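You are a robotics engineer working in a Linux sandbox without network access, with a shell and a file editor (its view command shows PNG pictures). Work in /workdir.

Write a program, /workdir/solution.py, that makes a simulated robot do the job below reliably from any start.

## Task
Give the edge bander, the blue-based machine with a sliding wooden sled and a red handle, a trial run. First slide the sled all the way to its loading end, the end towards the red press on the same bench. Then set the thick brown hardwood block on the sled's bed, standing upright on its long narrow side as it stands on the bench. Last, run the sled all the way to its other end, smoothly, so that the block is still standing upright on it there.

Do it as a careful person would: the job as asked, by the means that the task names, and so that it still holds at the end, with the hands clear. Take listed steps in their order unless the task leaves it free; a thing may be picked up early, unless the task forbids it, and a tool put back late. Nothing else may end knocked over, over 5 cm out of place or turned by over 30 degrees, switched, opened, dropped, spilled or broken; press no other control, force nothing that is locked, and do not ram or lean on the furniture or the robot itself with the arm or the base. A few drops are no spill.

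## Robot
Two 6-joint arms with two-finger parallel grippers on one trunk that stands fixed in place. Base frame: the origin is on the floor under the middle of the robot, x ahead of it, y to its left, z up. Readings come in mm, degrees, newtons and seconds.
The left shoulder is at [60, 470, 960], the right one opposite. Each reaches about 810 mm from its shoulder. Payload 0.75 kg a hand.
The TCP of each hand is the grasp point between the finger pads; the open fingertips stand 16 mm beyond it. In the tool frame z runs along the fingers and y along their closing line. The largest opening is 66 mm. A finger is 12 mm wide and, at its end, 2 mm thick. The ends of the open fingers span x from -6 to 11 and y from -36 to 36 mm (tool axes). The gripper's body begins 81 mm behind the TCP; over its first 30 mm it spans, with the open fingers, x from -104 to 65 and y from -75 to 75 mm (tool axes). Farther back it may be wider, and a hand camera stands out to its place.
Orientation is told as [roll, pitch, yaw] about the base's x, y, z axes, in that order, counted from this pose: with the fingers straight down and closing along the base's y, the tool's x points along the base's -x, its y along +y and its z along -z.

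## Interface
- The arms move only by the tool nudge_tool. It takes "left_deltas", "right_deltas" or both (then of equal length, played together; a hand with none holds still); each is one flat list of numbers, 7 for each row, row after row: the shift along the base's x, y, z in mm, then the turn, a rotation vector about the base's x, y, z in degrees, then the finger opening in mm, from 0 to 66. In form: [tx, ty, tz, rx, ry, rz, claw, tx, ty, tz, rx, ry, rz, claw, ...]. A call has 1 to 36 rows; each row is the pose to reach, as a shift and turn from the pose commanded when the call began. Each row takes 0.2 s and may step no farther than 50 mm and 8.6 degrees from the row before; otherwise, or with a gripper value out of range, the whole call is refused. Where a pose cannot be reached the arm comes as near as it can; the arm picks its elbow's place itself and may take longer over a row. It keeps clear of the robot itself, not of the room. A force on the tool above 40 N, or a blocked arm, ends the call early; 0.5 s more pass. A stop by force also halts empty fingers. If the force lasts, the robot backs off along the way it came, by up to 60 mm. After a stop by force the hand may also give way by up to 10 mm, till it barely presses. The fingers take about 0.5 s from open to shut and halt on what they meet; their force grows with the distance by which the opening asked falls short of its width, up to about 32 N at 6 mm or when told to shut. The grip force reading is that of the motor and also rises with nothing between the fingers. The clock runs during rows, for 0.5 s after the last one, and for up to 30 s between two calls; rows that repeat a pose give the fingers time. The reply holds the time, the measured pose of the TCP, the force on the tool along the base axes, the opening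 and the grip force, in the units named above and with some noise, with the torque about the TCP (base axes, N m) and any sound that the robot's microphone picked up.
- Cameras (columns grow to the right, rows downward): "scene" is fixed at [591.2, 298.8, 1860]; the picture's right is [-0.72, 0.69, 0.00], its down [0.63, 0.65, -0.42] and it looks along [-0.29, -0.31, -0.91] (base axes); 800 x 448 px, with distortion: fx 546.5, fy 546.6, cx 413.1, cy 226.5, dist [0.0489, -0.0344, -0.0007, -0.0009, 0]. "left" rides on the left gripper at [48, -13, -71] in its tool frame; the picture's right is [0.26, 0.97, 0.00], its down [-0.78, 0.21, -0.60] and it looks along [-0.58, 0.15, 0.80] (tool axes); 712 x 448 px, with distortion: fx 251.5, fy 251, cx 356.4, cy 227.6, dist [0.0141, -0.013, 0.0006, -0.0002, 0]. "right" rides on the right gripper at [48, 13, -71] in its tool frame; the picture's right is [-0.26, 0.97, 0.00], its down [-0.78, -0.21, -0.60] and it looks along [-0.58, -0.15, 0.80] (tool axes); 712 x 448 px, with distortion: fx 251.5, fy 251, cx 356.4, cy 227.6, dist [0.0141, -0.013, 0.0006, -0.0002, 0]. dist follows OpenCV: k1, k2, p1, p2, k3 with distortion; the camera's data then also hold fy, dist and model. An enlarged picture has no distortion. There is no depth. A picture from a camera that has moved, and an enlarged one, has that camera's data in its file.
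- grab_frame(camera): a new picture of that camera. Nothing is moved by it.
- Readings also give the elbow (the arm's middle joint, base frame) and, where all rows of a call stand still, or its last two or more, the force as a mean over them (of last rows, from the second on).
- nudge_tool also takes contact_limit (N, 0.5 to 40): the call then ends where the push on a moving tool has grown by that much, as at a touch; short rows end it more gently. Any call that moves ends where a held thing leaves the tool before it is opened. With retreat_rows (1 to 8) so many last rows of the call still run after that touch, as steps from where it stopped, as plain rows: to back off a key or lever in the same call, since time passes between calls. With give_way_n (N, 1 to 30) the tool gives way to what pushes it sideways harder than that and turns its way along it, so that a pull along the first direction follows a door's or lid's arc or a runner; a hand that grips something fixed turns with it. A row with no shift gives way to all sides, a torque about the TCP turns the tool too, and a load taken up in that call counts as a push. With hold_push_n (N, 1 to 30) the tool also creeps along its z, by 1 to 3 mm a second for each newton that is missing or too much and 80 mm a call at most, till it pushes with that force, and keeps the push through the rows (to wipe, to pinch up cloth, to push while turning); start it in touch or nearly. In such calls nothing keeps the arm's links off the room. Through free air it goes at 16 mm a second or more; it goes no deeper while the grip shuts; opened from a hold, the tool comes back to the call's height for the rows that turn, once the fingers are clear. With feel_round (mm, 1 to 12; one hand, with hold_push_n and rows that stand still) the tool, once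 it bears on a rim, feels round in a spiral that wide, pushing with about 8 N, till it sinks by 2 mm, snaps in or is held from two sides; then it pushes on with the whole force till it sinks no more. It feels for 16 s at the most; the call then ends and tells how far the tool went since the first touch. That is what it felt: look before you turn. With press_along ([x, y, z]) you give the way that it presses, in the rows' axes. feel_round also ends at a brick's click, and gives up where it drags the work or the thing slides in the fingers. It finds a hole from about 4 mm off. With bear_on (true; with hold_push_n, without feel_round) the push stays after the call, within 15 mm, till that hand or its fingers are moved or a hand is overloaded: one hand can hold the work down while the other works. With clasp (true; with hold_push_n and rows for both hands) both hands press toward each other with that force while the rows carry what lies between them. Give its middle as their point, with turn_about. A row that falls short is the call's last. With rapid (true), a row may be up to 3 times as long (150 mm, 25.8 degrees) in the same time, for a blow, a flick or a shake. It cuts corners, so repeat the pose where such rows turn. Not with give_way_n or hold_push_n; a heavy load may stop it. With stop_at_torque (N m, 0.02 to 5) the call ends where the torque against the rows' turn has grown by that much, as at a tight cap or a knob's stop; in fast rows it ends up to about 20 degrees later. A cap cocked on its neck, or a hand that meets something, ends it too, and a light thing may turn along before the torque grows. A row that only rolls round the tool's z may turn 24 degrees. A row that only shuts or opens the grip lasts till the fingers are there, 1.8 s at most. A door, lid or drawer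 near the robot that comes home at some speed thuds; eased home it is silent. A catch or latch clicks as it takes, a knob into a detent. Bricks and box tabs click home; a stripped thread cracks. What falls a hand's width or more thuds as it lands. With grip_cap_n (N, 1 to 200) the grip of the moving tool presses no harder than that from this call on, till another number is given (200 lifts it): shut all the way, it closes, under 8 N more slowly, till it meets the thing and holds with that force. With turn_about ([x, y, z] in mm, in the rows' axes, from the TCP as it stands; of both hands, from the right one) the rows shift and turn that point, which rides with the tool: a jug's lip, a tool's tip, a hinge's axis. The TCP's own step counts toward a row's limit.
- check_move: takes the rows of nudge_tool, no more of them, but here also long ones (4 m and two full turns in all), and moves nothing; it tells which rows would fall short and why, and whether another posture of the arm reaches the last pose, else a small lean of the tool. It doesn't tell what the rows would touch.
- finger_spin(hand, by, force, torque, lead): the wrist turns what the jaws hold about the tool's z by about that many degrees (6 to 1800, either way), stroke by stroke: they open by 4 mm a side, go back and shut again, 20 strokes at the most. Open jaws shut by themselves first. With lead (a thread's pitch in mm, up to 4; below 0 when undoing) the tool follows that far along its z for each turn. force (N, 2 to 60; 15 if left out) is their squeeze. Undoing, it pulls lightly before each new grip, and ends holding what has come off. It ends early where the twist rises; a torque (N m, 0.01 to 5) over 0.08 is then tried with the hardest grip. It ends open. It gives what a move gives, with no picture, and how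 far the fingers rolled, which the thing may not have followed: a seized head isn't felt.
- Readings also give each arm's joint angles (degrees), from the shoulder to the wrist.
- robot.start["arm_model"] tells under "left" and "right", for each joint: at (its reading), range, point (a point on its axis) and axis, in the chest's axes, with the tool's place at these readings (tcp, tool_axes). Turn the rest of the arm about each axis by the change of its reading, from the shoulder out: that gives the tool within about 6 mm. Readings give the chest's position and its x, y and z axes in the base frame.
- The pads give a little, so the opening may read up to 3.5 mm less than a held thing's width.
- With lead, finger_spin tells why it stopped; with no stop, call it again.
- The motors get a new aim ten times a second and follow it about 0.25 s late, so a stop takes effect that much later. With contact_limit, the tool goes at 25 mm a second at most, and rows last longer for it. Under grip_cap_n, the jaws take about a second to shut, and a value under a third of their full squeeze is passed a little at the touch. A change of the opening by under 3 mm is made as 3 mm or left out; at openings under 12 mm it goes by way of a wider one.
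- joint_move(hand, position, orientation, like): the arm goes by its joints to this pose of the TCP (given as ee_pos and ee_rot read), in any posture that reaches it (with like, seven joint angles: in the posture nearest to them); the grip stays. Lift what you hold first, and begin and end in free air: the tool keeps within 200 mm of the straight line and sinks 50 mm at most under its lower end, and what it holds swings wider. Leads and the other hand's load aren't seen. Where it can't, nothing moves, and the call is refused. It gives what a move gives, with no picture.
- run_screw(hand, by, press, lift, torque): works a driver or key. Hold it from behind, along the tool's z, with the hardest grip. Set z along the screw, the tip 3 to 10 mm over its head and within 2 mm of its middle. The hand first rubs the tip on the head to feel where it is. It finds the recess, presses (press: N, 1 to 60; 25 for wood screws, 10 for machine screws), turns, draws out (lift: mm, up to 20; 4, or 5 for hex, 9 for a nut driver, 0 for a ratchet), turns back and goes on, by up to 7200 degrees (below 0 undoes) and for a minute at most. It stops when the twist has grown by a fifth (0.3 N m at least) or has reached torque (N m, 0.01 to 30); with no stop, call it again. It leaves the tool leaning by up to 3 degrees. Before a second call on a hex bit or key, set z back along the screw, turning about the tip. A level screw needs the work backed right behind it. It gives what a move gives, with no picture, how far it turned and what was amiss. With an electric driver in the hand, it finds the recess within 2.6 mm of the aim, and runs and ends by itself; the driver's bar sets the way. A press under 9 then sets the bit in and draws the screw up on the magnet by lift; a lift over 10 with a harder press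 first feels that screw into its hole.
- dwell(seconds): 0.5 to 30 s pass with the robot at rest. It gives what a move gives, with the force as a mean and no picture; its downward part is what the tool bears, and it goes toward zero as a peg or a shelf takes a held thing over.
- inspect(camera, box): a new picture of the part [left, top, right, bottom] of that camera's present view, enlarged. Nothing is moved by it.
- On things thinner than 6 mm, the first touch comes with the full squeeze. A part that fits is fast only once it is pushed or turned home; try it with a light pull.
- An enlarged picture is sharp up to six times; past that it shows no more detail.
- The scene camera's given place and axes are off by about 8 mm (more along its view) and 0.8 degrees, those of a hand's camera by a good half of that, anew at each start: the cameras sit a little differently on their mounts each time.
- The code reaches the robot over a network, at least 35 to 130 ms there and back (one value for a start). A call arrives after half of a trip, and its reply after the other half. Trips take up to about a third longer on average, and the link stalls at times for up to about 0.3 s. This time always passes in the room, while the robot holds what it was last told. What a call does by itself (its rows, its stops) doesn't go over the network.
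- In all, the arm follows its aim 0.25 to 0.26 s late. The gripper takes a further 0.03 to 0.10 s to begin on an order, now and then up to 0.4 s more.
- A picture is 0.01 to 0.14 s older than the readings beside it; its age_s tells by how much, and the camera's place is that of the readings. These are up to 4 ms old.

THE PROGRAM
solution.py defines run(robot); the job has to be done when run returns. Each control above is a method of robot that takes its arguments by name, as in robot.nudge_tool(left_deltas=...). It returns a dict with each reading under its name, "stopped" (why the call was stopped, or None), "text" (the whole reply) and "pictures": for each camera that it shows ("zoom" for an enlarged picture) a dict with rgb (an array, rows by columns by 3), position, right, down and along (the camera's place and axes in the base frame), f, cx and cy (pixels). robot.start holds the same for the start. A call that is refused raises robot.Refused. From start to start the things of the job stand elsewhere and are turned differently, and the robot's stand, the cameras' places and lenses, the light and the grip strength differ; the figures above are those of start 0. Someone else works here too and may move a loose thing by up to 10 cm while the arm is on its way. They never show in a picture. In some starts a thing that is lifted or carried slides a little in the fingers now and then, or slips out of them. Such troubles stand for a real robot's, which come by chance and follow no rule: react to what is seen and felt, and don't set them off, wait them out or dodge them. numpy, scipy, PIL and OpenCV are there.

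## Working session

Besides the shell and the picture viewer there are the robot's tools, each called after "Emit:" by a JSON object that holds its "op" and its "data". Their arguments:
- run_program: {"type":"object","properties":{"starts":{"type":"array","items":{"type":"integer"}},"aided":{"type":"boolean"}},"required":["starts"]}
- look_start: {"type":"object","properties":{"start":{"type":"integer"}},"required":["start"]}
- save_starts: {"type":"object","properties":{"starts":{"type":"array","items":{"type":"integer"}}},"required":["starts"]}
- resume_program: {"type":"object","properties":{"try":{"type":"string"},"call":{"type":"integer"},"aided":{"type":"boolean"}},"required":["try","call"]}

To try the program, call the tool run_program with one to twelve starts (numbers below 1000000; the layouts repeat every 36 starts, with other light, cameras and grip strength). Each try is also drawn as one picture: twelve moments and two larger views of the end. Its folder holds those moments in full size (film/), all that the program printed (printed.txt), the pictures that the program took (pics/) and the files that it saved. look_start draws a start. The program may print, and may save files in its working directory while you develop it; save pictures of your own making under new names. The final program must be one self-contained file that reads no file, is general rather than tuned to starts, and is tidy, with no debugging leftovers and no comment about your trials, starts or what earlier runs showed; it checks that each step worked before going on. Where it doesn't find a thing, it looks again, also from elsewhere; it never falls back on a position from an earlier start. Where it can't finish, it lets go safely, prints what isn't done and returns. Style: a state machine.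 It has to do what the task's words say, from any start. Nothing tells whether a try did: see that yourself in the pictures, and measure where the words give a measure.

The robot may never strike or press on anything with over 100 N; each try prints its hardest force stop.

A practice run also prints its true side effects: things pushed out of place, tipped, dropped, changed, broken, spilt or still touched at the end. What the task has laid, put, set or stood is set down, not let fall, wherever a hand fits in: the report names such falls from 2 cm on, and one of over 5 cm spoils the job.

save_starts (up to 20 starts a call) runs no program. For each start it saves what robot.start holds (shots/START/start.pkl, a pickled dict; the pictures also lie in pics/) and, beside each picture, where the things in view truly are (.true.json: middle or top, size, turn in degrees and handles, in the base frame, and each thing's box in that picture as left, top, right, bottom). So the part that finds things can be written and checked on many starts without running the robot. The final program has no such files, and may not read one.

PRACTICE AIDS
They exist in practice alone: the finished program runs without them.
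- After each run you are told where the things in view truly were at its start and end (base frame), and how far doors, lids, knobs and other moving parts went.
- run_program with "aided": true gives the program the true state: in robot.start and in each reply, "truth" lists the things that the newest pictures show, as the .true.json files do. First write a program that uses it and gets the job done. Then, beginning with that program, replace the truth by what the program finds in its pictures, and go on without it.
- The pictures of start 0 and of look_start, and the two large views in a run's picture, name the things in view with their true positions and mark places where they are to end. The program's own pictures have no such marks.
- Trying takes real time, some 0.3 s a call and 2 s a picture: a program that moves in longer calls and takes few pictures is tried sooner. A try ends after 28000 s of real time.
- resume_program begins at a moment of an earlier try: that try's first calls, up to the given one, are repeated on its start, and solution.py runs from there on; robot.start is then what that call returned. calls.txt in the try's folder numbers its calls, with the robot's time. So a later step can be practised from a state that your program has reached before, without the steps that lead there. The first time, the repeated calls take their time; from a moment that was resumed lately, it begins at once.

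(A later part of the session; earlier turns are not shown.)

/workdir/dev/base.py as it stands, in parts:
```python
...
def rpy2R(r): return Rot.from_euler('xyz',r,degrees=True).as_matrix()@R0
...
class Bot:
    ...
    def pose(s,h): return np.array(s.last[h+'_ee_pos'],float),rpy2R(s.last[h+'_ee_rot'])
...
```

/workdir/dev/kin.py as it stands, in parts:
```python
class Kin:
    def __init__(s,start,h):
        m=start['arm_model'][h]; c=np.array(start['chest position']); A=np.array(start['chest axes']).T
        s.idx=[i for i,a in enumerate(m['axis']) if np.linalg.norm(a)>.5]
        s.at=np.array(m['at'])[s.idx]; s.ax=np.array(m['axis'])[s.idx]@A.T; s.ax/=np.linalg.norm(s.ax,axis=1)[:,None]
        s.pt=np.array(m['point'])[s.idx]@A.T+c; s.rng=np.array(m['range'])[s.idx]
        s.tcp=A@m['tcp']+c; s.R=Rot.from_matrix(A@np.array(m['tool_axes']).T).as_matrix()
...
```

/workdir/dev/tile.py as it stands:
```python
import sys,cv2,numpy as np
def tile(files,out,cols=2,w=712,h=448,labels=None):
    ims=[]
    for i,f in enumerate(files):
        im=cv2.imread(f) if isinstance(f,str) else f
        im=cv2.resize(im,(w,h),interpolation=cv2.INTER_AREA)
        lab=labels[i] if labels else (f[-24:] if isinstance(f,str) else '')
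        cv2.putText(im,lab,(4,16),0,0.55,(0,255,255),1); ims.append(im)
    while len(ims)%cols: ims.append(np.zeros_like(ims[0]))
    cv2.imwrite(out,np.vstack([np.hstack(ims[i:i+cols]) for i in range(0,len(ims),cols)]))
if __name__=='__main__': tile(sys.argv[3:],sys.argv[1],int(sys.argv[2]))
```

View /workdir/dev/t.png

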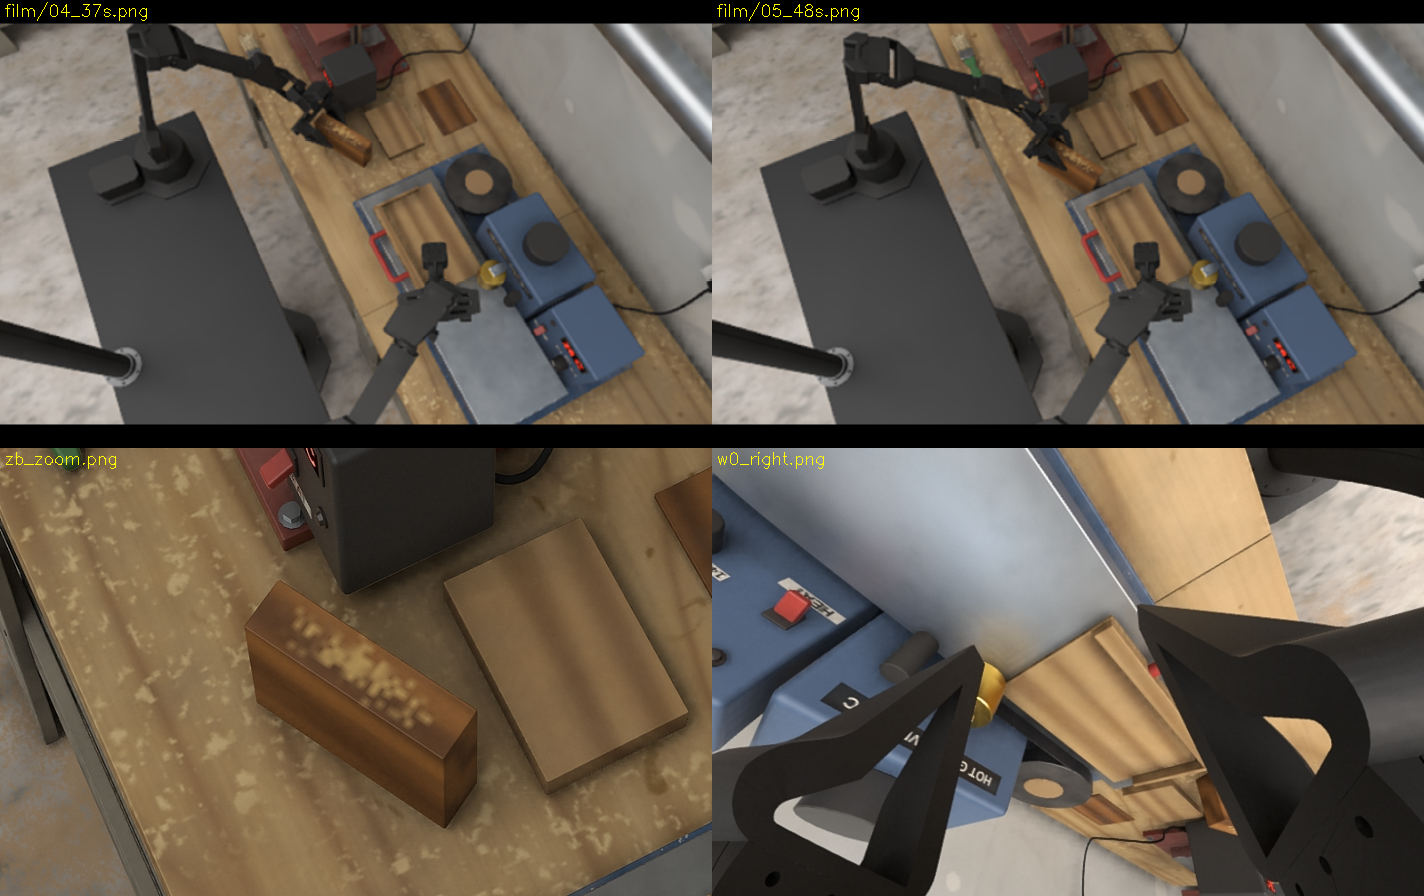

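```bash
cd /workdir; cat > dev/vis.py <<'E'
import numpy as np, cv2
from scipy.spatial.transform import Rotation
UP = np.array([0.0, 0.0, 1.0])
RED, WOOD, BROWN, STEEL = range(4)

def unit(v):
    v = np.asarray(v, float)
    return v / np.linalg.norm(v, axis=-1, keepdims=True)

def turn(vector):
    return Rotation.from_rotvec(vector, degrees=True).as_matrix()

def turn_vector(matrix):
    return Rotation.from_matrix(matrix).as_rotvec(degrees=True)

class Pose:
    def __init__(self, p, R=None):
        self.p = np.array(p, float)
        self.R = np.eye(3) if R is None else np.array(R, float)
    def out(self, local):
        return np.asarray(local, float) @ self.R.T + self.p
    def into(self, world):
        return (np.asarray(world, float) - self.p) @ self.R
    def shifted(self, by):
        return Pose(self.p + by, self.R)
    def __mul__(self, other):
        return Pose(self.out(other.p), self.R @ other.R)
    def inverse(self):
        return Pose(-self.p @ self.R, self.R.T)

class View:
    def __init__(self, picture, pivot=None):
        self.rgb = picture["rgb"]
        axes = np.array([picture["right"], picture["down"], picture["along"]], float).T
        self.eye = Pose(picture["position"], Rotation.from_matrix(axes).as_matrix())
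        self.pivot = self.eye.p if pivot is None else np.array(pivot, float)
        self.f = np.array([picture["f"], picture.get("fy") or picture["f"]], float)
        self.c = np.array([picture["cx"], picture["cy"]], float)
        self.dist = np.zeros(5) if picture.get("dist") is None else np.array(picture["dist"], float)
        self.size = np.array(self.rgb.shape[1::-1])
        log = np.log(cv2.GaussianBlur(self.rgb.astype(np.float32), (0, 0), 0.7) + 6)
        self.light = log[..., 1]
        self.a = log[..., 0] - log[..., 1]
        self.b = log[..., 0] - log[..., 2]
        self.tints = np.stack([self.a / 0.45, self.b / 0.35, (self.a + 0.6 * self.b) / 0.28, self.b / 0.2])
        self.blurred = {}

    def pixels(self, local):
        z = np.maximum(local[..., 2], 1e-3)
        x, y = np.clip(local[..., 0] / z, -1.9, 1.9), np.clip(local[..., 1] / z, -1.9, 1.9)
        k1, k2, p1, p2, k3 = self.dist
        r2 = x * x + y * y
        rr = np.minimum(r2, 2.8)
        gain = 1 + rr * (k1 + rr * (k2 + rr * k3))
        u = x * gain + 2 * p1 * x * y + p2 * (r2 + 2 * x * x)
        v = y * gain + p1 * (r2 + 2 * y * y) + 2 * p2 * x * y
        return np.stack([u, v], -1) * self.f + self.c

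    def project(self, world):
        return self.pixels(self.eye.into(world))

    def rays(self, pixels):
        pixels = np.asarray(pixels, float).reshape(-1, 2)
        flat = (pixels - self.c) / self.f
        for _ in range(5):
            flat = flat + (pixels - self.pixels(np.c_[flat, np.ones(len(flat))])) / self.f
        return np.c_[flat, np.ones(len(flat))] @ self.eye.R.T

    def on_plane(self, pixels, z):
        rays = self.rays(pixels)
        return self.eye.p + rays * ((z - self.eye.p[2]) / np.minimum(rays[:, 2], -1e-3))[:, None]

    def inside(self, pixels, margin=2):
        return np.all((pixels >= margin) & (pixels < self.size - 1 - margin), axis=-1)

    def tint(self, blur, kind, pixels):
        if blur not in self.blurred:
            self.blurred[blur] = np.stack([cv2.GaussianBlur(t, (0, 0), blur) for t in self.tints])
        ij = np.clip(np.rint(pixels).astype(int), 0, self.size - 1)
        return self.blurred[blur][kind, ij[..., 1], ij[..., 0]]

    def sample(self, image, pixels):
        uv = pixels.astype(np.float32).reshape(len(pixels), -1, 2)
        return cv2.remap(image, uv, None, cv2.INTER_LINEAR, borderMode=cv2.BORDER_REPLICATE).reshape(pixels.shape[:-1])

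def ray_hits(eye, points, box):
    """Where the rays from eye through points enter the box (1 is at the point), inf for a miss."""
    d = points - eye
    d[np.abs(d) < 1e-9] = 1e-9
    t = (np.asarray(box, float)[:, None, :] - eye) / d
    near, far = t.min(0).max(1), t.max(0).min(1)
    return np.where((near < far) & (far > 0), near, np.inf)

def box_outline(eye, box, spacing):
    box = np.asarray(box, float)
    rows = []
    for k in range(3):
        i, j = (k + 1) % 3, (k + 2) % 3
        count = max(2, int((box[1, k] - box[0, k]) / spacing))
        for si in (0, 1):
            for sj in (0, 1):
                if ((eye[i] - box[si, i]) * (2 * si - 1) > 0) == ((eye[j] - box[sj, j]) * (2 * sj - 1) > 0):
                    continue
                row = np.zeros((count, 3, 3))
                row[:, 0, k] = box[0, k] + (np.arange(count) + 0.5) / count * (box[1, k] - box[0, k])
                row[:, 0, i], row[:, 0, j] = box[si, i], box[sj, j]
                row[:, 1, k] = 1
                side = unit(np.cross(row[:, 1], row[:, 0] - eye))
                row[:, 2] = side * np.sign((side * (row[:, 0] - box.mean(0))).sum(1))[:, None]
                rows.append(row)
    return np.concatenate(rows) if rows else np.zeros((0, 3, 3))

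def fit(view, outline, pose, camera_sd, object_sd, seed=0, debug=None):
    rng = np.random.default_rng(seed)
    sd = np.r_[camera_sd, object_sd].astype(float)
    free = np.flatnonzero(sd)

    def frames(x):
        full = np.zeros((len(x), 12))
        full[:, free] = x * sd[free]
        E, Q = turn(full[:, 3:6]), turn(full[:, 9:12])
        return (view.pivot + full[:, 0:3] + E @ (view.eye.p - view.pivot), E @ view.eye.R,
                pose.p + full[:, 6:9], Q @ pose.R)

    def project(x, points):
        eye_p, eye_R, p, R = frames(x)
        return view.pixels(points @ (R.transpose(0, 2, 1) @ eye_R) + (p - eye_p)[:, None] @ eye_R)

    def edges(x):
        eye_p, eye_R, p, R = (v[0] for v in frames(x[None]))
        rows, kinds = outline((eye_p - p) @ R)
        at, ahead, beside = (project(x[None], rows[:, 0] + d)[0] for d in (0, rows[:, 1], rows[:, 2]))
        along = unit(ahead - at + 1e-9)
        normal = along[:, ::-1] * [1, -1]
        normal *= np.sign(((beside - at) * normal).sum(1))[:, None]
        seen = view.inside(at) & ((rows[:, 0] @ R.T + p - eye_p) @ eye_R[:, 2] > 10)
        return rows[seen, 0], kinds[seen], at[seen], along[seen], normal[seen], seen.mean()

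    def slopes(x, points, normal):
        moved = project(x + np.vstack([np.zeros(len(x)), 0.01 * np.eye(len(x))]), points)
        return ((moved[1:] - moved[0]) * normal).sum(-1).T / 0.01

    x, cov = np.zeros(len(free)), np.eye(len(free))
    for blur, count, keep in SEARCH:
        points, kinds, at, along, normal, share = edges(x)
        if len(points) < 12:
            return None
        J = slopes(x, points, normal)
        floor = np.linalg.inv(np.eye(len(x)) + J.T @ J / (len(J) * (0.3 * blur) ** 2))
        tries = rng.multivariate_normal(x, cov + floor * 0.5, count)
        tries[0] = x
        uv = project(tries, points)
        step = view.tint(blur, kinds, uv - normal * blur * 1.2) - view.tint(blur, kinds, uv + normal * blur * 1.2)
        step = np.where(kinds == STEEL, np.abs(step), step)
        score = (np.clip(step, -0.3, 0.8) * view.inside(uv)).mean(1) - 0.002 * (tries ** 2).sum(1)
        best = tries[np.argsort(-score)[:keep]]
        x = best[:max(3, keep // 4)].mean(0)
        cov = (best - x).T @ (best - x) / keep

    for reach in (7, 5, 4, 3, 3):
        points, kinds, at, along, normal, share = edges(x)
        if len(points) < 12:
            return None
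        offset, strength = find_edges(view, kinds, at, along, normal, reach)
        J, dx = slopes(x, points, normal), np.zeros(len(x))
        for _ in range(6):
            w = np.clip(strength - 0.2, 0, 0.6) / (1 + ((offset - J @ dx) / (0.3 * reach)) ** 2) ** 2
            H = J.T @ (J * w[:, None]) + np.eye(len(x))
            dx = np.linalg.solve(H, J.T @ (w * offset) - x)
        x = x + dx
    good = (strength > 0.3) & (np.abs(offset - J @ dx) < 1.5)
    eye_p, eye_R, p, R = (v[0] for v in frames(x[None]))
    if debug is not None:
        debug.update(at=at + normal * (J @ dx)[:, None], good=good, res=offset - J @ dx, w=w, J=J, x=x, points=points, kinds=kinds, normal=normal, strength=strength)
    return Fit(Pose(p, R), Pose(eye_p, eye_R), good.mean(), share, np.linalg.norm(x))

SEARCH = ((6, 3000, 60), (6, 1200, 40), (4, 1000, 40), (4, 600, 30), (2, 600, 30), (2, 400, 20))

class Fit:
    def __init__(self, pose, eye, quality, share, strain):
        self.pose, self.eye, self.quality, self.share, self.strain = pose, eye, quality, share, strain

def find_edges(view, kinds, at, along, normal, reach):
    s = np.arange(-reach - 2, reach + 2.01, 0.5)
    uv = (at[:, None, None] + normal[:, None, None] * s[None, :, None, None]
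          + along[:, None, None] * np.array([-2, -1, 0, 1, 2.0])[None, None, :, None])
    profile = np.zeros((len(at), len(s)))
    for kind in np.unique(kinds):
        profile[kinds == kind] = view.sample(view.tints[kind], uv[kinds == kind]).mean(-1)
    step = profile[:, :-8] - profile[:, 8:]
    slope = profile[:, 2:-6] - profile[:, 6:-2]
    step[kinds == STEEL], slope[kinds == STEEL] = np.abs(step[kinds == STEEL]), np.abs(slope[kinds == STEEL])
    peak = np.argmax(slope, 1)
    n = np.arange(len(at))
    k = np.clip(peak, 1, slope.shape[1] - 2)
    left, mid, right = slope[n, k - 1], slope[n, k], slope[n, k + 1]
    fine = np.clip(0.5 * (left - right) / np.minimum(left - 2 * mid + right, -1e-6), -1, 1)
    return s[k + 4] + 0.5 * fine, np.where(k == peak, step[n, k], 0)

G = dict(xa=42., xb=205., xf=60., zf=14., z0=-16., ze=14., xe=165., hl=130., leg=60., rho=7., cr=12.)
def sled_boxes(g=G):
    return [[[g['xa'], -g['hl'], g['z0']], [g['xb'], g['hl'], -6]],
            [[g['xa'], -g['hl'], -6], [g['xf'], g['hl'] - 8, g['zf']]],
            [[g['xa'], g['hl'] - 8, -6], [g['xe'], g['hl'], g['ze']]]]
def handle_line(g=G):
    r, leg = g['cr'], g['leg']
    t = np.radians([22, 45, 68])
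    half = np.vstack([np.c_[np.zeros(8), np.linspace(3, leg - r, 8)],
                      np.c_[r - r * np.cos(t), leg - r + r * np.sin(t)],
                      np.c_[np.linspace(r, 34, 6), np.full(6, leg)]])
    line = np.vstack([half[::-1] * [1, -1], half])
    return np.c_[line, np.zeros(len(line))]
def sled_outline(eye, g=G):
    boxes = sled_boxes(g)
    line = handle_line(g)
    along = unit(np.gradient(line, axis=0))
    side = unit(np.cross(along, line - eye))
    tube = np.concatenate([np.stack([line + s * g['rho'] * side, along, s * side], 1) for s in (1, -1)])
    tube = tube[np.all([ray_hits(eye, tube[:, 0], box) > 1 for box in boxes], 0)]
    wood = np.concatenate([box_outline(eye, box, 7) for box in boxes])
    wood = wood[np.all([np.isinf(ray_hits(eye, wood[:, 0] + wood[:, 2], box)) for box in boxes], 0)]
    return np.concatenate([tube, wood]), np.r_[np.full(len(tube), RED), np.full(len(wood), WOOD)]
BLOCK = np.array([160., 40, 85])
def block_outline(eye):
    rows = box_outline(eye, [-BLOCK / 2, BLOCK / 2], 4)
    return rows, np.full(len(rows), BROWN)
E
cat > dev/dv.py <<'E'
import sys,pickle,json,time
sys.path.insert(0,'/workdir/dev')
from vis import *
from tile import tile
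np.set_printoptions(precision=1,suppress=True,linewidth=200)
def load(f,cam=None):
    r=pickle.load(open(f,'rb')); cam=cam or list(r['pictures'])[0]
    return View(r['pictures'][cam], r.get(cam+'_ee_pos')), r
def tr(s):
    th={}
    for c in ['scene','left','right']:
        for t in json.load(open(f'/workdir/shots/{s}/pics/000_{c}.true.json'))['things']: th.setdefault(t['name'],t)
    return th
def drawbox(im,v,eye,pose,box,col=(255,255,0),k=1):
    box=np.array(box,float)
    for ax in range(3):
        i,j=(ax+1)%3,(ax+2)%3
        for si in(0,1):
            for sj in(0,1):
                P=np.zeros((12,3));P[:,ax]=np.linspace(box[0,ax],box[1,ax],12);P[:,i]=box[si,i];P[:,j]=box[sj,j]
                L=eye.into(pose.out(P)); L=L[L[:,2]>10]
                if len(L)>1: cv2.polylines(im,[np.int32((v.pixels(L)*k+(k-1)/2)*16)],False,col,1,cv2.LINE_AA,4)
def dots(v,dbg):
    im=v.rgb[:,:,::-1].copy()
    for p,g in zip(dbg.get('at',[]),dbg.get('good',[])): cv2.circle(im,tuple(np.int32(p*16)),20,(0,255,0) if g else (255,0,255),-1,cv2.LINE_AA,4)
    return im
E
cat > dev/cal1.py <<'E'
from dv import *
import vis
A='/workdir/runs/004_start12/';B='/workdir/runs/005_start12/';C='/workdir/runs/006_start26/'
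S=[(A+'z_sled',[392,-130]),(A+'r1',[392,-130]),(A+'r2',[392,-130]),(A+'r3',[392,-130]),(A+'r4',[392,-130]),(A+'l1',[392,-130]),(A+'l2',[392,-130]),(B+'h1',[392,-130]),(B+'h2',[392,-130]),(B+'h6',[392,-290]),(B+'load',[392,-10]),(B+'far',[392,-290]),
(C+'h1',[442,-180]),(C+'h2',[442,-180]),(C+'h3',[442,-60]),(C+'h4',[442,-60]),(C+'h5',[442,-340]),(C+'ze',[442,-340]),(C+'w0',[442,-60])]
V=[load(f+'.pkl') for f,_ in S]
keys=list(G)
for it in range(4):
    rows=[];rhs=[];ims=[]
    Hs=np.zeros((len(keys),)*2);bs=np.zeros(len(keys))
    for (f,h),(v,r) in zip(S,V):
        hand='zoom' not in r['pictures']; dbg={}; P=Pose(h+[916.])
        t=time.time()
        F=fit(v,sled_outline,P,[8]*3+[3.5]*3 if hand else [8,8,8,.8,.8,.8],[0]*6,debug=dbg)
        E=F.eye.R@v.eye.R.T; dp=F.eye.p-(v.pivot+E@(v.eye.p-v.pivot))
        if it==3: print(f[-18:],f'q={F.quality:.2f} sh={F.share:.2f} st={F.strain:.1f} dp',dp,'rot',turn_vector(E),f'{time.time()-t:.2f}s')
        im=dots(v,dbg)
        for b in sled_boxes(): drawbox(im,v,F.eye,P,b)
        ims.append(im)
        eye=P.into(F.eye.p); r0,k0=sled_outline(eye)
        idx=[np.argmin(np.linalg.norm(r0[:,0]-p,axis=1)) for p in dbg['points']]
        Js=[]
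        for k in keys:
            g=dict(G);g[k]+=0.02; r1,_=sled_outline(eye,g)
            p0=r0[idx,0]; p1=r1[[np.argmin(np.linalg.norm(r1[:,0]-p,axis=1)) for p in p0],0]
            d=((v.pixels(F.eye.into(P.out(p1)))-v.pixels(F.eye.into(P.out(p0))))*dbg['normal']).sum(1)/0.02
            d[np.linalg.norm(p1-p0,axis=1)>.1]=0; Js.append(d)
        Js=np.array(Js).T; J=dbg['J']; w=dbg['w'][:,None]; Hc=np.linalg.inv(J.T@(J*w)+np.eye(6)); X=Js.T@(J*w)
        Hs+=Js.T@(Js*w)-X@Hc@X.T; bs+=Js.T@(w[:,0]*dbg['res'])
    d=np.linalg.solve(Hs+np.eye(len(keys))*.1,bs)
    if it<3:
        for k,e in zip(keys,d): G[k]+=float(np.clip(e,-5,5))
    print({k:round(G[k],1) for k in keys})
tile([ims[i] for i in (0,3,7,1,13,17)],'/workdir/dev/t.png')
E
cd dev; python3 cal1.py
```

```text
{'xa': 42.5, 'xb': 206.9, 'xf': 60.9, 'zf': 12.7, 'z0': -14.8, 'ze': 11.4, 'xe': 167.0, 'hl': 129.7, 'leg': 60.0, 'rho': 6.8, 'cr': 12.6}
{'xa': 42.7, 'xb': 207.6, 'xf': 61.0, 'zf': 12.9, 'z0': -14.3, 'ze': 9.8, 'xe': 167.3, 'hl': 129.3, 'leg': 59.9, 'rho': 6.7, 'cr': 12.7}
{'xa': 42.7, 'xb': 207.7, 'xf': 61.1, 'zf': 12.5, 'z0': -14.0, 'ze': 8.7, 'xe': 167.9, 'hl': 129.2, 'leg': 59.9, 'rho': 6.7, 'cr': 12.8}
004_start12/z_sled q=0.92 sh=1.00 st=0.9 dp [2.  0.9 0.8] rot [-0.2 -0.2 -0.6] 0.31s
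uns/004_start12/r1 q=0.58 sh=1.00 st=2.1 dp [11.6  4.7 -9.1] rot [-1.7  0.9 -1.9] 0.29s
uns/004_start12/r2 q=0.49 sh=1.00 st=2.2 dp [15.1  4.9 -4.5] rot [-1.3  0.6 -2.2] 0.28s
uns/004_start12/r3 q=0.86 sh=1.00 st=1.6 dp [-5.4  6.6 -8.4] rot [-1.2  0.4 -1.8] 0.29s
uns/004_start12/r4 q=0.82 sh=0.78 st=1.6 dp [-5.5 10.  -4.4] rot [-0.8  1.6 -1.1] 0.23s
uns/004_start12/l1 q=0.81 sh=1.00 st=1.9 dp [ -0.3  -1.3 -10.2] rot [-2.5  1.   3.8] 0.34s
uns/004_start12/l2 q=0.82 sh=0.96 st=1.7 dp [-5.  -4.2  1.7] rot [-2.   3.5  3.2] 0.28s
uns/005_start12/h1 q=0.88 sh=0.91 st=1.6 dp [ -0.6   6.1 -10. ] rot [-0.8  0.3 -2. ] 0.26s
uns/005_start12/h2 q=0.78 sh=0.89 st=1.6 dp [ -1.    6.1 -10.4] rot [-0.7  0.2 -1.9] 0.25s
uns/005_start12/h6 q=0.82 sh=0.95 st=1.7 dp [ -1.9   6.7 -10.8] rot [-0.4  0.7 -1.7] 0.28s
s/005_start12/load q=0.85 sh=1.00 st=0.8 dp [1.1 0.2 0.6] rot [-0.2 -0.2 -0.6] 0.25s
ns/005_start12/far q=0.91 sh=1.00 st=1.2 dp [ 1.   5.6 -0.8] rot [-0.5 -0.2 -0.5] 0.21s
uns/006_start26/h1 q=0.85 sh=0.92 st=0.6 dp [-4.  -1.3  1.2] rot [0.3 0.8 0.3] 0.23s
uns/006_start26/h2 q=0.79 sh=0.89 st=0.7 dp [-4.5 -1.5  1.4] rot [0.2 0.7 0. ] 0.18s
uns/006_start26/h3 q=0.79 sh=0.92 st=0.6 dp [-2.9 -2.4  0.9] rot [0.4 0.8 0.6] 0.22s
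uns/006_start26/h4 q=0.73 sh=0.89 st=0.6 dp [-3.5 -1.7  1.8] rot [0.1 0.9 0.3] 0.23s
uns/006_start26/h5 q=0.86 sh=0.96 st=0.6 dp [-4.7 -0.7  0.5] rot [0.6 0.2 0.3] 0.24s
uns/006_start26/ze q=0.92 sh=0.87 st=1.6 dp [-8.1  1.7  7.5] rot [ 0.5 -0.5 -0.1] 0.22s
uns/006_start26/w0 q=0.40 sh=1.00 st=0.6 dp [ 0.2 -1.6  0.9] rot [1.2 1.1 0.9] 0.26s
{'xa': 42.7, 'xb': 207.7, 'xf': 61.1, 'zf': 12.5, 'z0': -14.0, 'ze': 8.7, 'xe': 167.9, 'hl': 129.2, 'leg': 59.9, 'rho': 6.7, 'cr': 12.8}
```

View /workdir/dev/t.png

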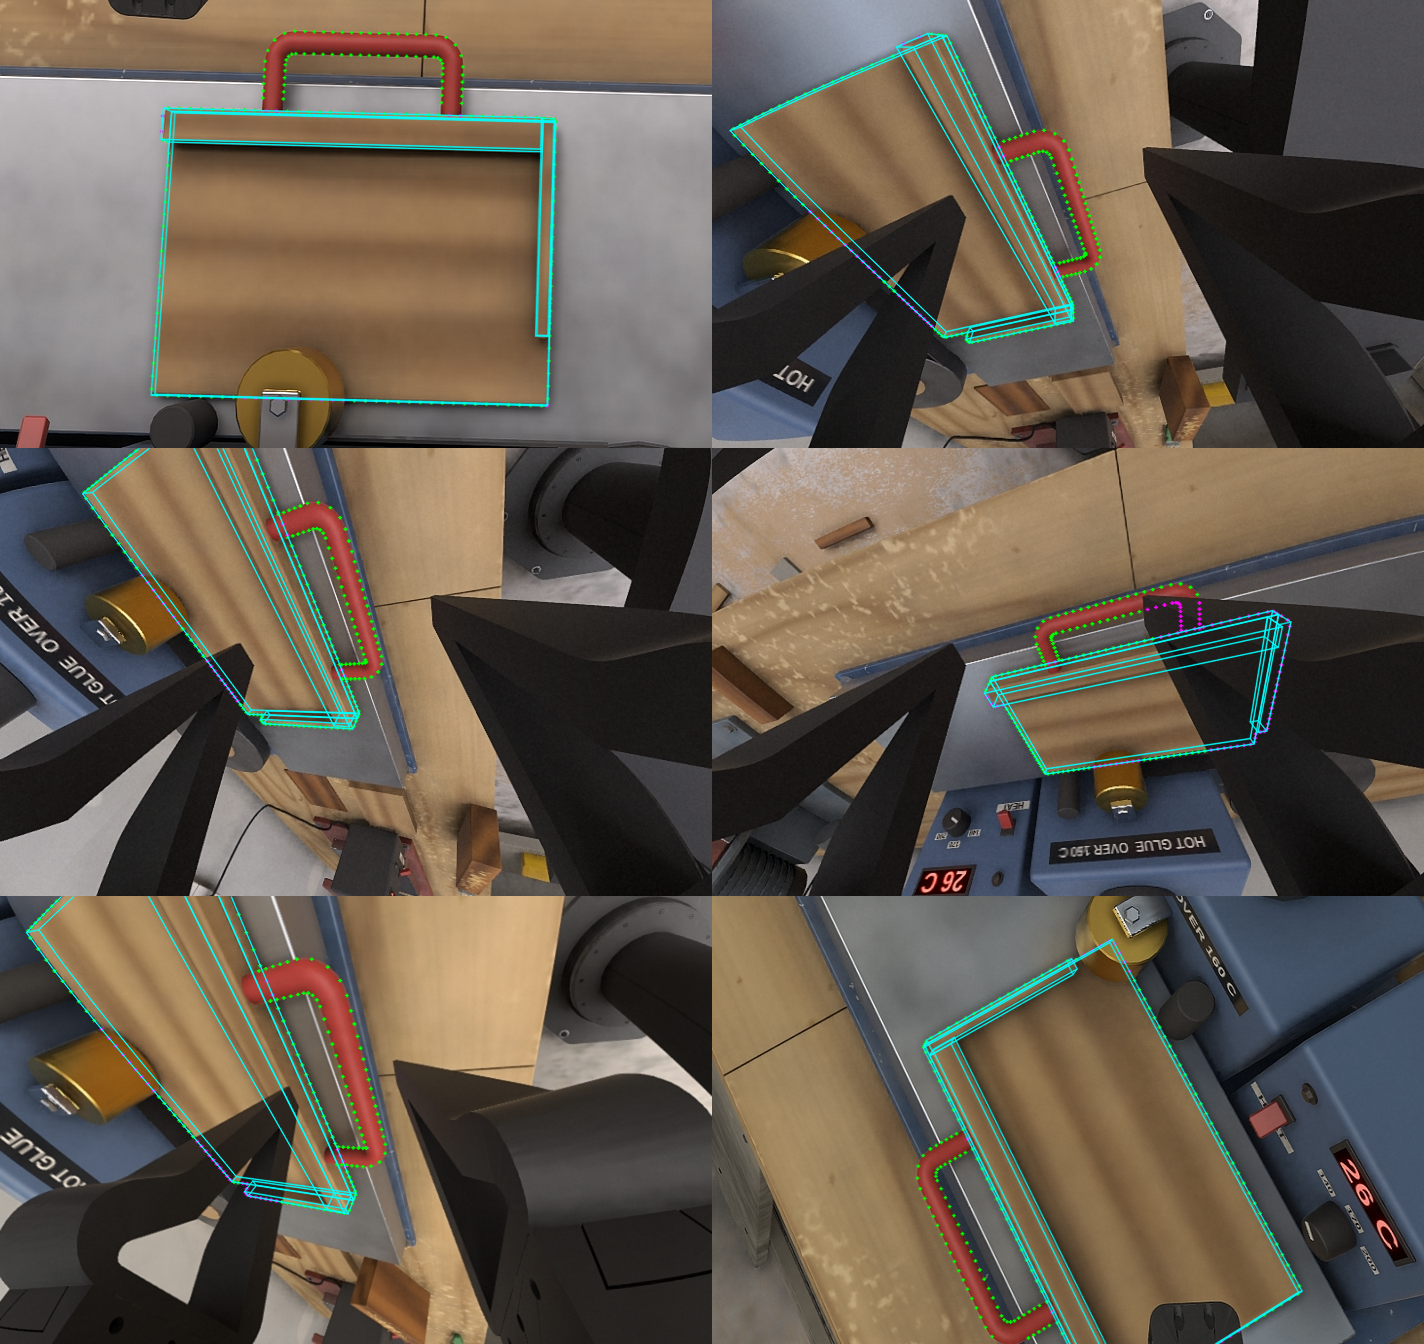

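```bash
cd /workdir/dev; python3 - <<'E'
import re
s=open('vis.py').read()
s=s.replace("RED, WOOD, BROWN, STEEL = range(4)","RED, WOOD, BROWN, STEEL, DARK = range(5)")
s=s.replace("self.b / 0.2])","self.b / 0.2, -self.light / 0.8])")
s=s.replace("G = dict(xa=42., xb=205., xf=60., zf=14., z0=-16., ze=14., xe=165., hl=130., leg=60., rho=7., cr=12.)","G = dict(xa=43., xb=208., xf=61., zf=12., z0=-14., ze=8., xe=168., hl=129.5, leg=60., rho=6.8, cr=13.)")
open('vis.py','w').write(s)
E
cat > cal2.py <<'E'
from dv import *
from base import rpy2R
# right camera's view; finger at -y (image left) and +y (image right). points: upper-far, tip-upper, tip-lower, lower-far
V=[]
for s in range(36):
    for h in('right','left'):
        v,r=load(f'/workdir/shots/{s}/start.pkl',h); V.append((v,Pose(r[h+'_ee_pos'],rpy2R(r[h+'_ee_rot'])),h,r[h+'_width'],s))
v,T,_,_,_=V[0]
m=np.mean([x[0].light for x in V if x[2]=='right'],0)
cv2.imwrite('t0.png',np.uint8(np.exp(m)))
eye=T.into(v.eye.p)
def back(px,y):
    d=v.rays([px])[0]@T.R; return eye+d*(y-eye[1])/d[1]
F=np.array([[back((150,262),-42),back((262,196),-35),back((275,215),-33),back((250,320),-33)],[back((560,160),42),back((442,153),35),back((442,180),33),back((500,280),33)]])
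print(F)
def outline_for(F,h,n=(12,4,12)):
    rows=[]
    for f in F:
        for i in range(3):
            t=(np.arange(n[i])+.5)/n[i]; P=f[i]+t[:,None]*(f[i+1]-f[i]); a=np.tile(unit(f[i+1]-f[i]),(n[i],1)); o=P-f.mean(0)
            rows.append(np.stack([P,a,unit(o)],1))
    rows=np.concatenate(rows)*[1,1 if h=='right' else -1,1]
    return lambda eye:(rows,np.full(len(rows),DARK))
F0=F.copy()
for it in range(6):
    N=F.size; Hs=np.zeros((N,N)); bs=np.zeros(N); out=[]; ims=[]
    for v,T,h,w_,s in V:
        dbg={}; f=fit(v,outline_for(F,h),T,[5,5,5,.5,.5,.5],[0]*6,debug=dbg)
        out.append(np.r_[T.into(f.eye.p)-T.into(v.eye.p),turn_vector(T.R.T@f.eye.R@v.eye.R.T@T.R),f.quality*100]); ims.append(dots(v,dbg))
        if f.quality<.5 or len(dbg['points'])!=56: continue
        pr=lambda F: v.pixels(f.eye.into(T.out(outline_for(F,h)(0)[0][:,0])))
        p0=pr(F); Js=np.array([((pr(F+0.01*np.eye(N)[k].reshape(F.shape))-p0)*dbg['normal']).sum(1)/.01 for k in range(N)]).T
        J=dbg['J']; w=dbg['w'][:,None]; Hc=np.linalg.inv(J.T@(J*w)+np.eye(6)); X=Js.T@(J*w)
        Hs+=Js.T@(Js*w)-X@Hc@X.T; bs+=Js.T@(w[:,0]*dbg['res'])
    F=F+np.linalg.solve(Hs+np.eye(N)*.05,bs-.05*(F-F0).ravel()).reshape(F.shape)
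    out=np.array(out); print('R',out[::2].mean(0),'L',out[1::2].mean(0),'sd',out.std(0))
print(F.round(1).tolist()); print(np.sort(out[:,6])); print(out[24:26],out[52:54], abs(out).max(0))
o=np.argsort(out[:,6]); tile([ims[i] for i in (o[0],o[1],o[3],o[36])],'t.png')
E
python3 cal2.py
```

```text
[[[ 21.4 -42.  -28.8]
  [ 10.6 -35.   16.7]
  [  2.1 -33.   14.7]
  [ -6.4 -33.  -27.3]]

 [[ 24.   42.  -29.1]
  [  8.3  35.   20.6]
  [  0.6  33.   14.8]
  [ -1.1  33.  -31.8]]]
R [ 3.2  0.  -2.5  0.  -0.1  0.1 78.1] L [ 2.   1.1 -4.1 -0.  -0.1 -0.  75. ] sd [3.7 2.9 4.4 0.2 0.2 0.1 7.3]
R [ 0.6  0.4  0.9  0.1  0.1 -0.1 94.9] L [-0.5  0.6 -0.8 -0.2  0.   0.1 94.4] sd [3.4 2.5 4.2 0.2 0.2 0.2 4.5]
R [ 0.7  0.3  1.3 -0.   0.  -0.  97.8] L [-0.5  0.7 -0.4 -0.   0.  -0.  97.2] sd [3.5 2.6 4.3 0.2 0.2 0.2 2.7]
R [ 0.7  0.3  1.3 -0.  -0.  -0.  97.8] L [-0.5  0.7 -0.4 -0.  -0.  -0.  97.2] sd [3.5 2.6 4.2 0.2 0.2 0.2 2.6]
R [ 0.7  0.3  1.3 -0.  -0.  -0.  97.7] L [-0.5  0.7 -0.4 -0.  -0.  -0.  97.2] sd [3.6 2.6 4.2 0.2 0.2 0.2 2.6]
R [ 0.7  0.3  1.3 -0.  -0.  -0.  97.7] L [-0.5  0.7 -0.4 -0.  -0.  -0.  97.3] sd [3.6 2.6 4.2 0.2 0.2 0.2 2.5]
[[[20.4, -44.5, -28.0], [12.7, -28.8, 9.3], [3.6, -28.7, 9.0], [-8.6, -31.8, -26.7]], [[20.3, 47.7, -27.5], [13.0, 31.5, 9.2], [4.2, 31.1, 8.2], [-9.4, 34.9, -28.6]]]
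[ 89.3  89.3  92.9  92.9  92.9  94.6  94.6  94.6  94.6  94.6  94.6  94.6  94.6  94.6  94.6  96.4  96.4  96.4  96.4  96.4  96.4  96.4  96.4  96.4  96.4  96.4  96.4  96.4  96.4  96.4  96.4  98.2  98.2
  98.2  98.2  98.2  98.2  98.2  98.2  98.2  98.2  98.2  98.2  98.2  98.2  98.2  98.2 100.  100.  100.  100.  100.  100.  100.  100.  100.  100.  100.  100.  100.  100.  100.  100.  100.  100.  100.
 100.  100.  100.  100.  100.  100. ]
[[-6.5  4.6  8.6  0.3 -0.1 -0.3 96.4]
 [-0.8 -3.2  4.   0.2  0.1 -0.2 94.6]] [[ -0.2   4.9  -2.4   0.1   0.   -0.1  96.4]
 [ -1.2   4.5   2.5  -0.2   0.2   0.1 100. ]] [  9.6   7.2  13.5   0.5   0.5   0.5 100. ]
```

View /workdir/dev/t.png

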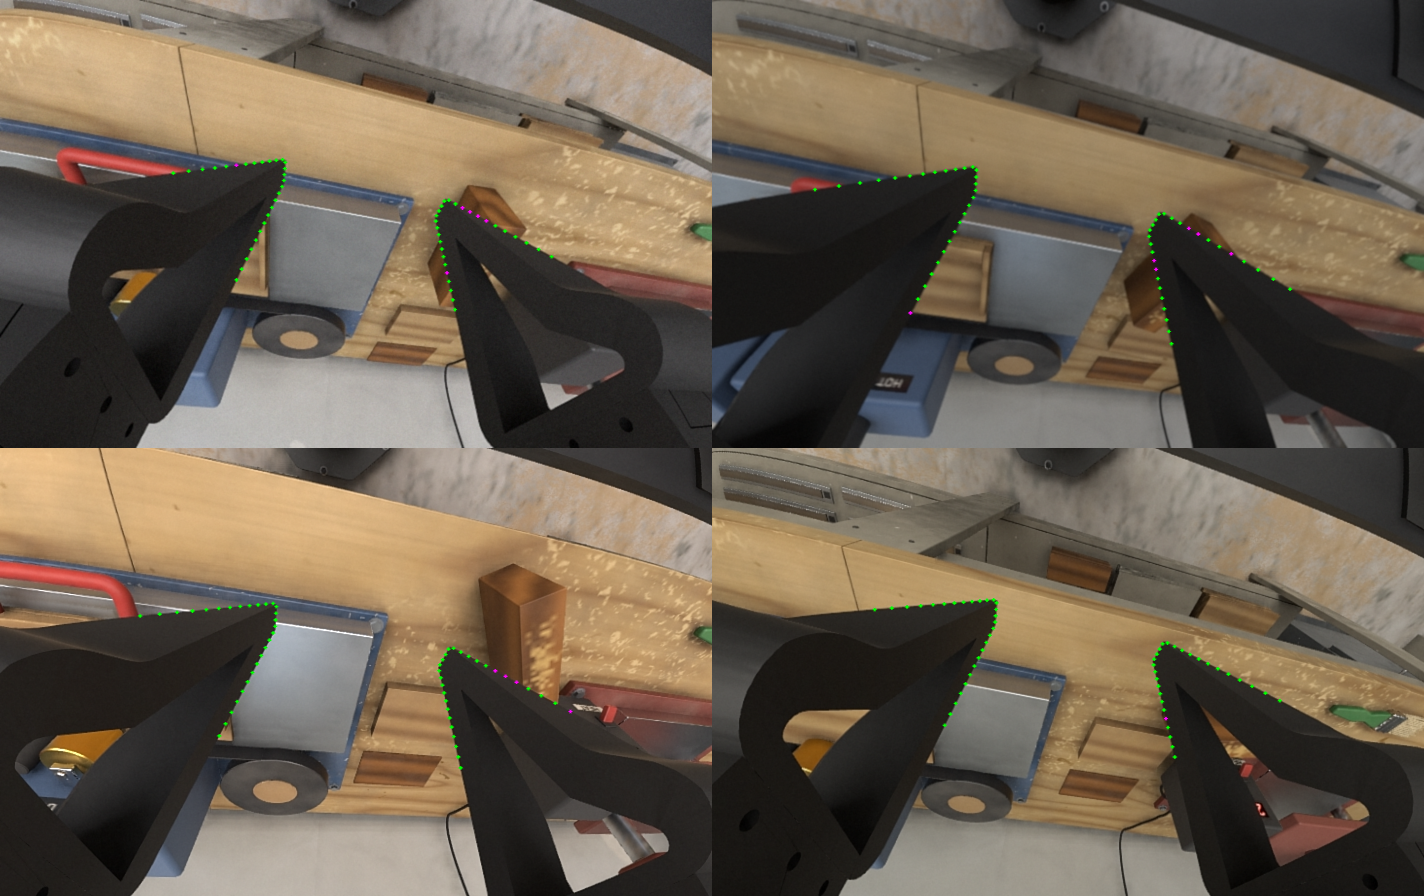

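```bash
cd /workdir/dev; python3 - <<'E'
s=open('cal2.py').read()
s=s.replace("F0=F.copy()","""F=np.array([[[20.4, -44.5, -28.0], [12.7, -28.8, 9.3], [3.6, -28.7, 9.0], [-8.6, -31.8, -26.7]], [[20.3, 47.7, -27.5], [13.0, 31.5, 9.2], [4.2, 31.1, 8.2], [-9.4, 34.9, -28.6]]])
F=eye+(F-eye)*1.1
F0=F.copy(); W=np.full(F.shape,.05); F0[:,2,1]=[-33,33]; W[:,2,1]=300; F0[:,1:3,2]=16; W[:,1:3,2]=30; W=W.ravel()""").replace("np.eye(N)*.05,bs-.05*","np.diag(W),bs-W*").replace("range(6):\n    N","range(4):\n    N").replace("print(np.sort(out[:,6]));","")
open('cal2.py','w').write(s)
E
python3 cal2.py | tail -8
```

```text
R [ 0.7  0.3  1.4  0.  -0.  -0.  97.7] L [-0.6  0.8 -0.4 -0.  -0.  -0.  97.3] sd [3.9 2.9 4.6 0.2 0.2 0.2 2.5]
R [ 0.7  0.2  0.6 -0.  -0.  -0.  98. ] L [-0.7  1.  -1.2 -0.   0.  -0.  97.5] sd [3.9 2.9 4.6 0.2 0.2 0.2 2.6]
R [ 0.7  0.2  0.6 -0.  -0.  -0.  98. ] L [-0.7  1.  -1.2 -0.   0.  -0.  97.4] sd [3.9 2.9 4.6 0.2 0.2 0.2 2.5]
R [ 0.7  0.2  0.6 -0.  -0.  -0.  98. ] L [-0.7  1.  -1.2 -0.   0.  -0.  97.4] sd [3.9 2.9 4.6 0.2 0.2 0.2 2.5]
[[[17.3, -50.5, -23.8], [9.3, -32.9, 16.0], [-0.9, -33.0, 16.0], [-14.0, -36.3, -22.5]], [[17.1, 51.3, -23.4], [9.6, 33.1, 16.0], [-0.7, 33.0, 16.0], [-15.5, 37.1, -24.4]]]
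[[-7.2  4.9  8.5  0.3 -0.1 -0.3 96.4]
 [-0.8 -3.4  3.6  0.1  0.1 -0.2 94.6]] [[ -0.2   5.2  -3.5   0.1   0.   -0.1  96.4]
 [ -1.4   5.2   2.   -0.1   0.2   0.1 100. ]] [ 10.6   8.2  15.3   0.5   0.5   0.5 100. ]
```

```bash
cd /workdir/dev; cat >> vis.py <<'E'
FINGER = np.array([[17.2, 50.9, -23.6], [9.5, 33.0, 16.0], [-0.8, 33.0, 16.0], [-14.8, 36.7, -23.5]])
def finger_outline(eye):
    rows = []
    for corners in (FINGER, FINGER * [1, -1, 1]):
        for a, b, count in zip(corners, corners[1:], (12, 4, 12)):
            points = a + ((np.arange(count) + 0.5) / count)[:, None] * (b - a)
            rows.append(np.stack([points, np.tile(unit(b - a), (count, 1)), unit(points - corners.mean(0))], 1))
    rows = np.concatenate(rows)
    return rows, np.full(len(rows), DARK)
E
cat >> dv.py <<'E'
from base import rpy2R
def tool(r,h): return Pose(r[h+'_ee_pos'],rpy2R(r[h+'_ee_rot']))
def mount(s,h):
    v,r=load(f'/workdir/shots/{s}/start.pkl',h); T=tool(r,h)
    return T.inverse()*fit(v,finger_outline,T,[5,5,5,.5,.5,.5],[0]*6).eye
E
cat > cal3.py <<'E'
from dv import *
A='/workdir/runs/004_start12/';B='/workdir/runs/005_start12/';C='/workdir/runs/006_start26/'
S=[(A+'r1',[392,-130]),(A+'r3',[392,-130]),(A+'r4',[392,-130]),(A+'l1',[392,-130]),(A+'l2',[392,-130]),(B+'h1',[392,-130]),(B+'h2',[392,-130]),(B+'h6',[392,-290]),
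(C+'h1',[442,-180]),(C+'h4',[442,-60]),(C+'h5',[442,-340]),(C+'b2',[442,-60])]
for f,h in S:
    v,r=load(f+'.pkl'); hand=list(r['pictures'])[0]; T=tool(r,hand); v.eye=T*mount(int(f.split('start')[1][:2]),hand)
    F=fit(v,sled_outline,Pose(h+[916.]),[8]*3+[3.5]*3,[0]*6)
    E=F.eye.R@v.eye.R.T; dp=F.eye.p-(v.pivot+E@(v.eye.p-v.pivot))
    print(f[-12:],f'q={F.quality:.2f} dp',dp,'rot',turn_vector(E))
for h in ('left','right'):
  out=[]
  for s in range(36):
    v,r=load(f'/workdir/shots/{s}/start.pkl',h); T=tool(r,h); v.eye=T*mount(s,h); th=tr(s); b=th['hardwood block']
    if h=='right': F=fit(v,sled_outline,Pose(th['bander sled']['handles'][0]),[8]*3+[3.5]*3,[0]*6)
    else: F=fit(v,block_outline,Pose(np.r_[b['centre'][:2],892.5],turn([0,0,b['yaw']])),[8]*3+[3.5]*3,[0]*6)
    if F is None or F.quality<.55: continue
    E=F.eye.R@v.eye.R.T; out.append(np.r_[F.eye.p-(v.pivot+E@(v.eye.p-v.pivot)),turn_vector(E),F.quality])
  out=np.array(out); print(h,len(out),'mean',out.mean(0),'sd',out.std(0),'max',abs(out).max(0))
# machine boxes relative to the handle at the start (120 from loading end)
M=dict(table=[[18,-320,-54],[238,280,-16]],base=[[8,-330,-66],[420,295,-54]],box=[[90,570,-66],[220,700,104]],pot=[[242,-140,-54],[400,90,100]],ctl=[[242,-320,-54],[380,-150,100]],press=[[68,615,-66],[400,1000,-40]])
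ims=[]
for s in (5,9,12,15,18,27):
    v,r=load(f'/workdir/shots/{s}/start.pkl','scene'); P=Pose(tr(s)['bander sled']['handles'][0]); b=tr(s)['hardwood block']
    F=fit(v,sled_outline,P,[8,8,8,.8,.8,.8],[0]*6); im=cv2.resize(v.rgb[:,:,::-1],None,fx=1,fy=1)
    for k,bx in M.items(): drawbox(im,v,F.eye,P,bx)
    ims.append(im)
tile(ims,'t.png',2,800,448)
E
python3 cal3.py
```

```text
Traceback (most recent call last):
  File "/workdir/dev/cal3.py", line 6, in <module>
    v,r=load(f+'.pkl'); hand=list(r['pictures'])[0]; T=tool(r,hand); v.eye=T*mount(int(f.split('start')[1][:2]),hand)
                                                       ~~~~^^^^^^^^
  File "/workdir/dev/dv.py", line 28, in tool
    def tool(r,h): return Pose(r[h+'_ee_pos'],rpy2R(r[h+'_ee_rot']))
                               ~^^^^^^^^^^^^^
KeyError: 'right_ee_pos'
```

View /workdir/dev/t.png

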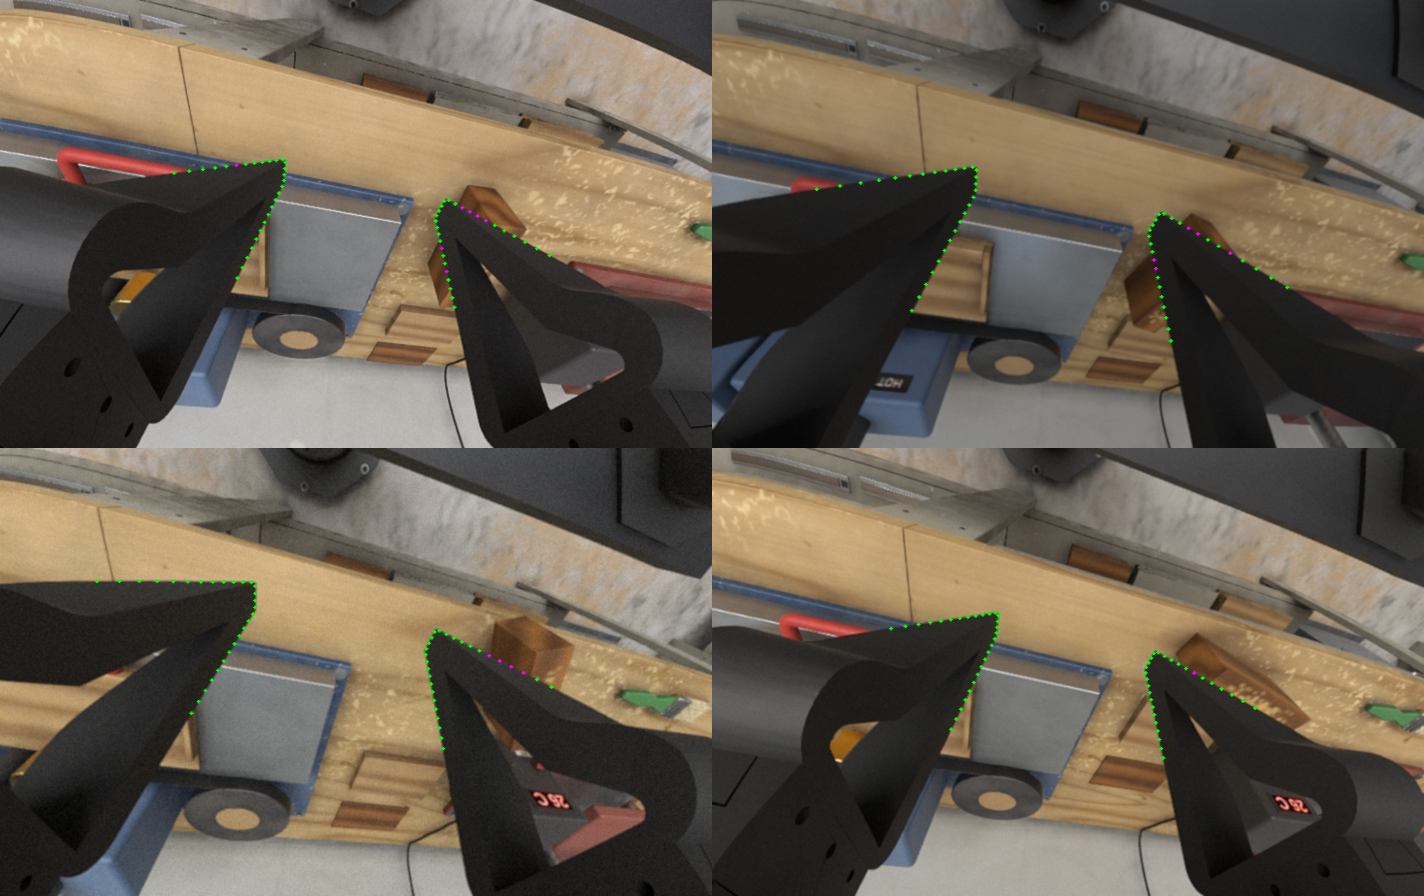

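```bash
cd /workdir/dev; cat >> dv.py <<'E'
_m={}
def handview(f,s,h=None):
    v,r=load(f,h); h=h or list(r['pictures'])[0]
    if (s,h) not in _m:
        v0,r0=load(f'/workdir/shots/{s}/start.pkl',h); _m[s,h]=(tool(r0,h).inverse()*v0.eye,mount(s,h))
    T=v.eye*_m[s,h][0].inverse(); v.eye=T*_m[s,h][1]; v.pivot=T.p; return v,r,T
E
sed -i "s/^    v,r=load(f+'.pkl'); hand.*/    v,r,T=handview(f+'.pkl',int(f.split('start')[1][:2]))/" cal3.py; python3 cal3.py
```

```text
4_start12/r1 q=0.58 dp [ 2.6 -2.4  1.7] rot [-1.5  1.2 -2.1]
4_start12/r3 q=0.87 dp [ 0.5 -2.5 -0.6] rot [-1.3  0.7 -2. ]
4_start12/r4 q=0.81 dp [-0.2 -1.4 -0.7] rot [-1.2  2.1 -1.2]
4_start12/l1 q=0.81 dp [ 5.2 -2.  -5.3] rot [-2.7  0.8  3.6]
4_start12/l2 q=0.83 dp [3.7 0.8 5.1] rot [-2.1  3.3  3.2]
5_start12/h1 q=0.88 dp [ 2.3 -3.2 -1. ] rot [-0.8  0.6 -2.2]
5_start12/h2 q=0.79 dp [ 2.  -3.2 -1.2] rot [-0.8  0.6 -2.2]
5_start12/h6 q=0.82 dp [ 1.  -2.1 -2. ] rot [-0.5  1.  -2. ]
6_start26/h1 q=0.85 dp [ 1.  -0.9 -0.4] rot [0.3 0.9 0.3]
6_start26/h4 q=0.74 dp [ 1.3 -1.7  0.3] rot [0.2 1.  0.3]
6_start26/h5 q=0.86 dp [ 0.9 -0.1 -0.6] rot [0.6 0.4 0.3]
6_start26/b2 q=0.71 dp [ 1.5 -0.5 -1.4] rot [-0.7  3.6  3.2]
left 22 mean [ 0.3 -1.1  4.6  0.1 -0.4  0.2  0.8] sd [4.8 5.7 2.3 2.2 2.8 2.7 0.1] max [13.4 14.5 10.1  6.4  6.7  6.   1. ]
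right 23 mean [ 2.6  0.5 -0.1  0.3  0.5  1.   0.7] sd [2.4 3.  1.7 1.7 1.3 2.4 0.1] max [10.4  6.3  3.4  3.9  2.6  4.5  0.9]
```

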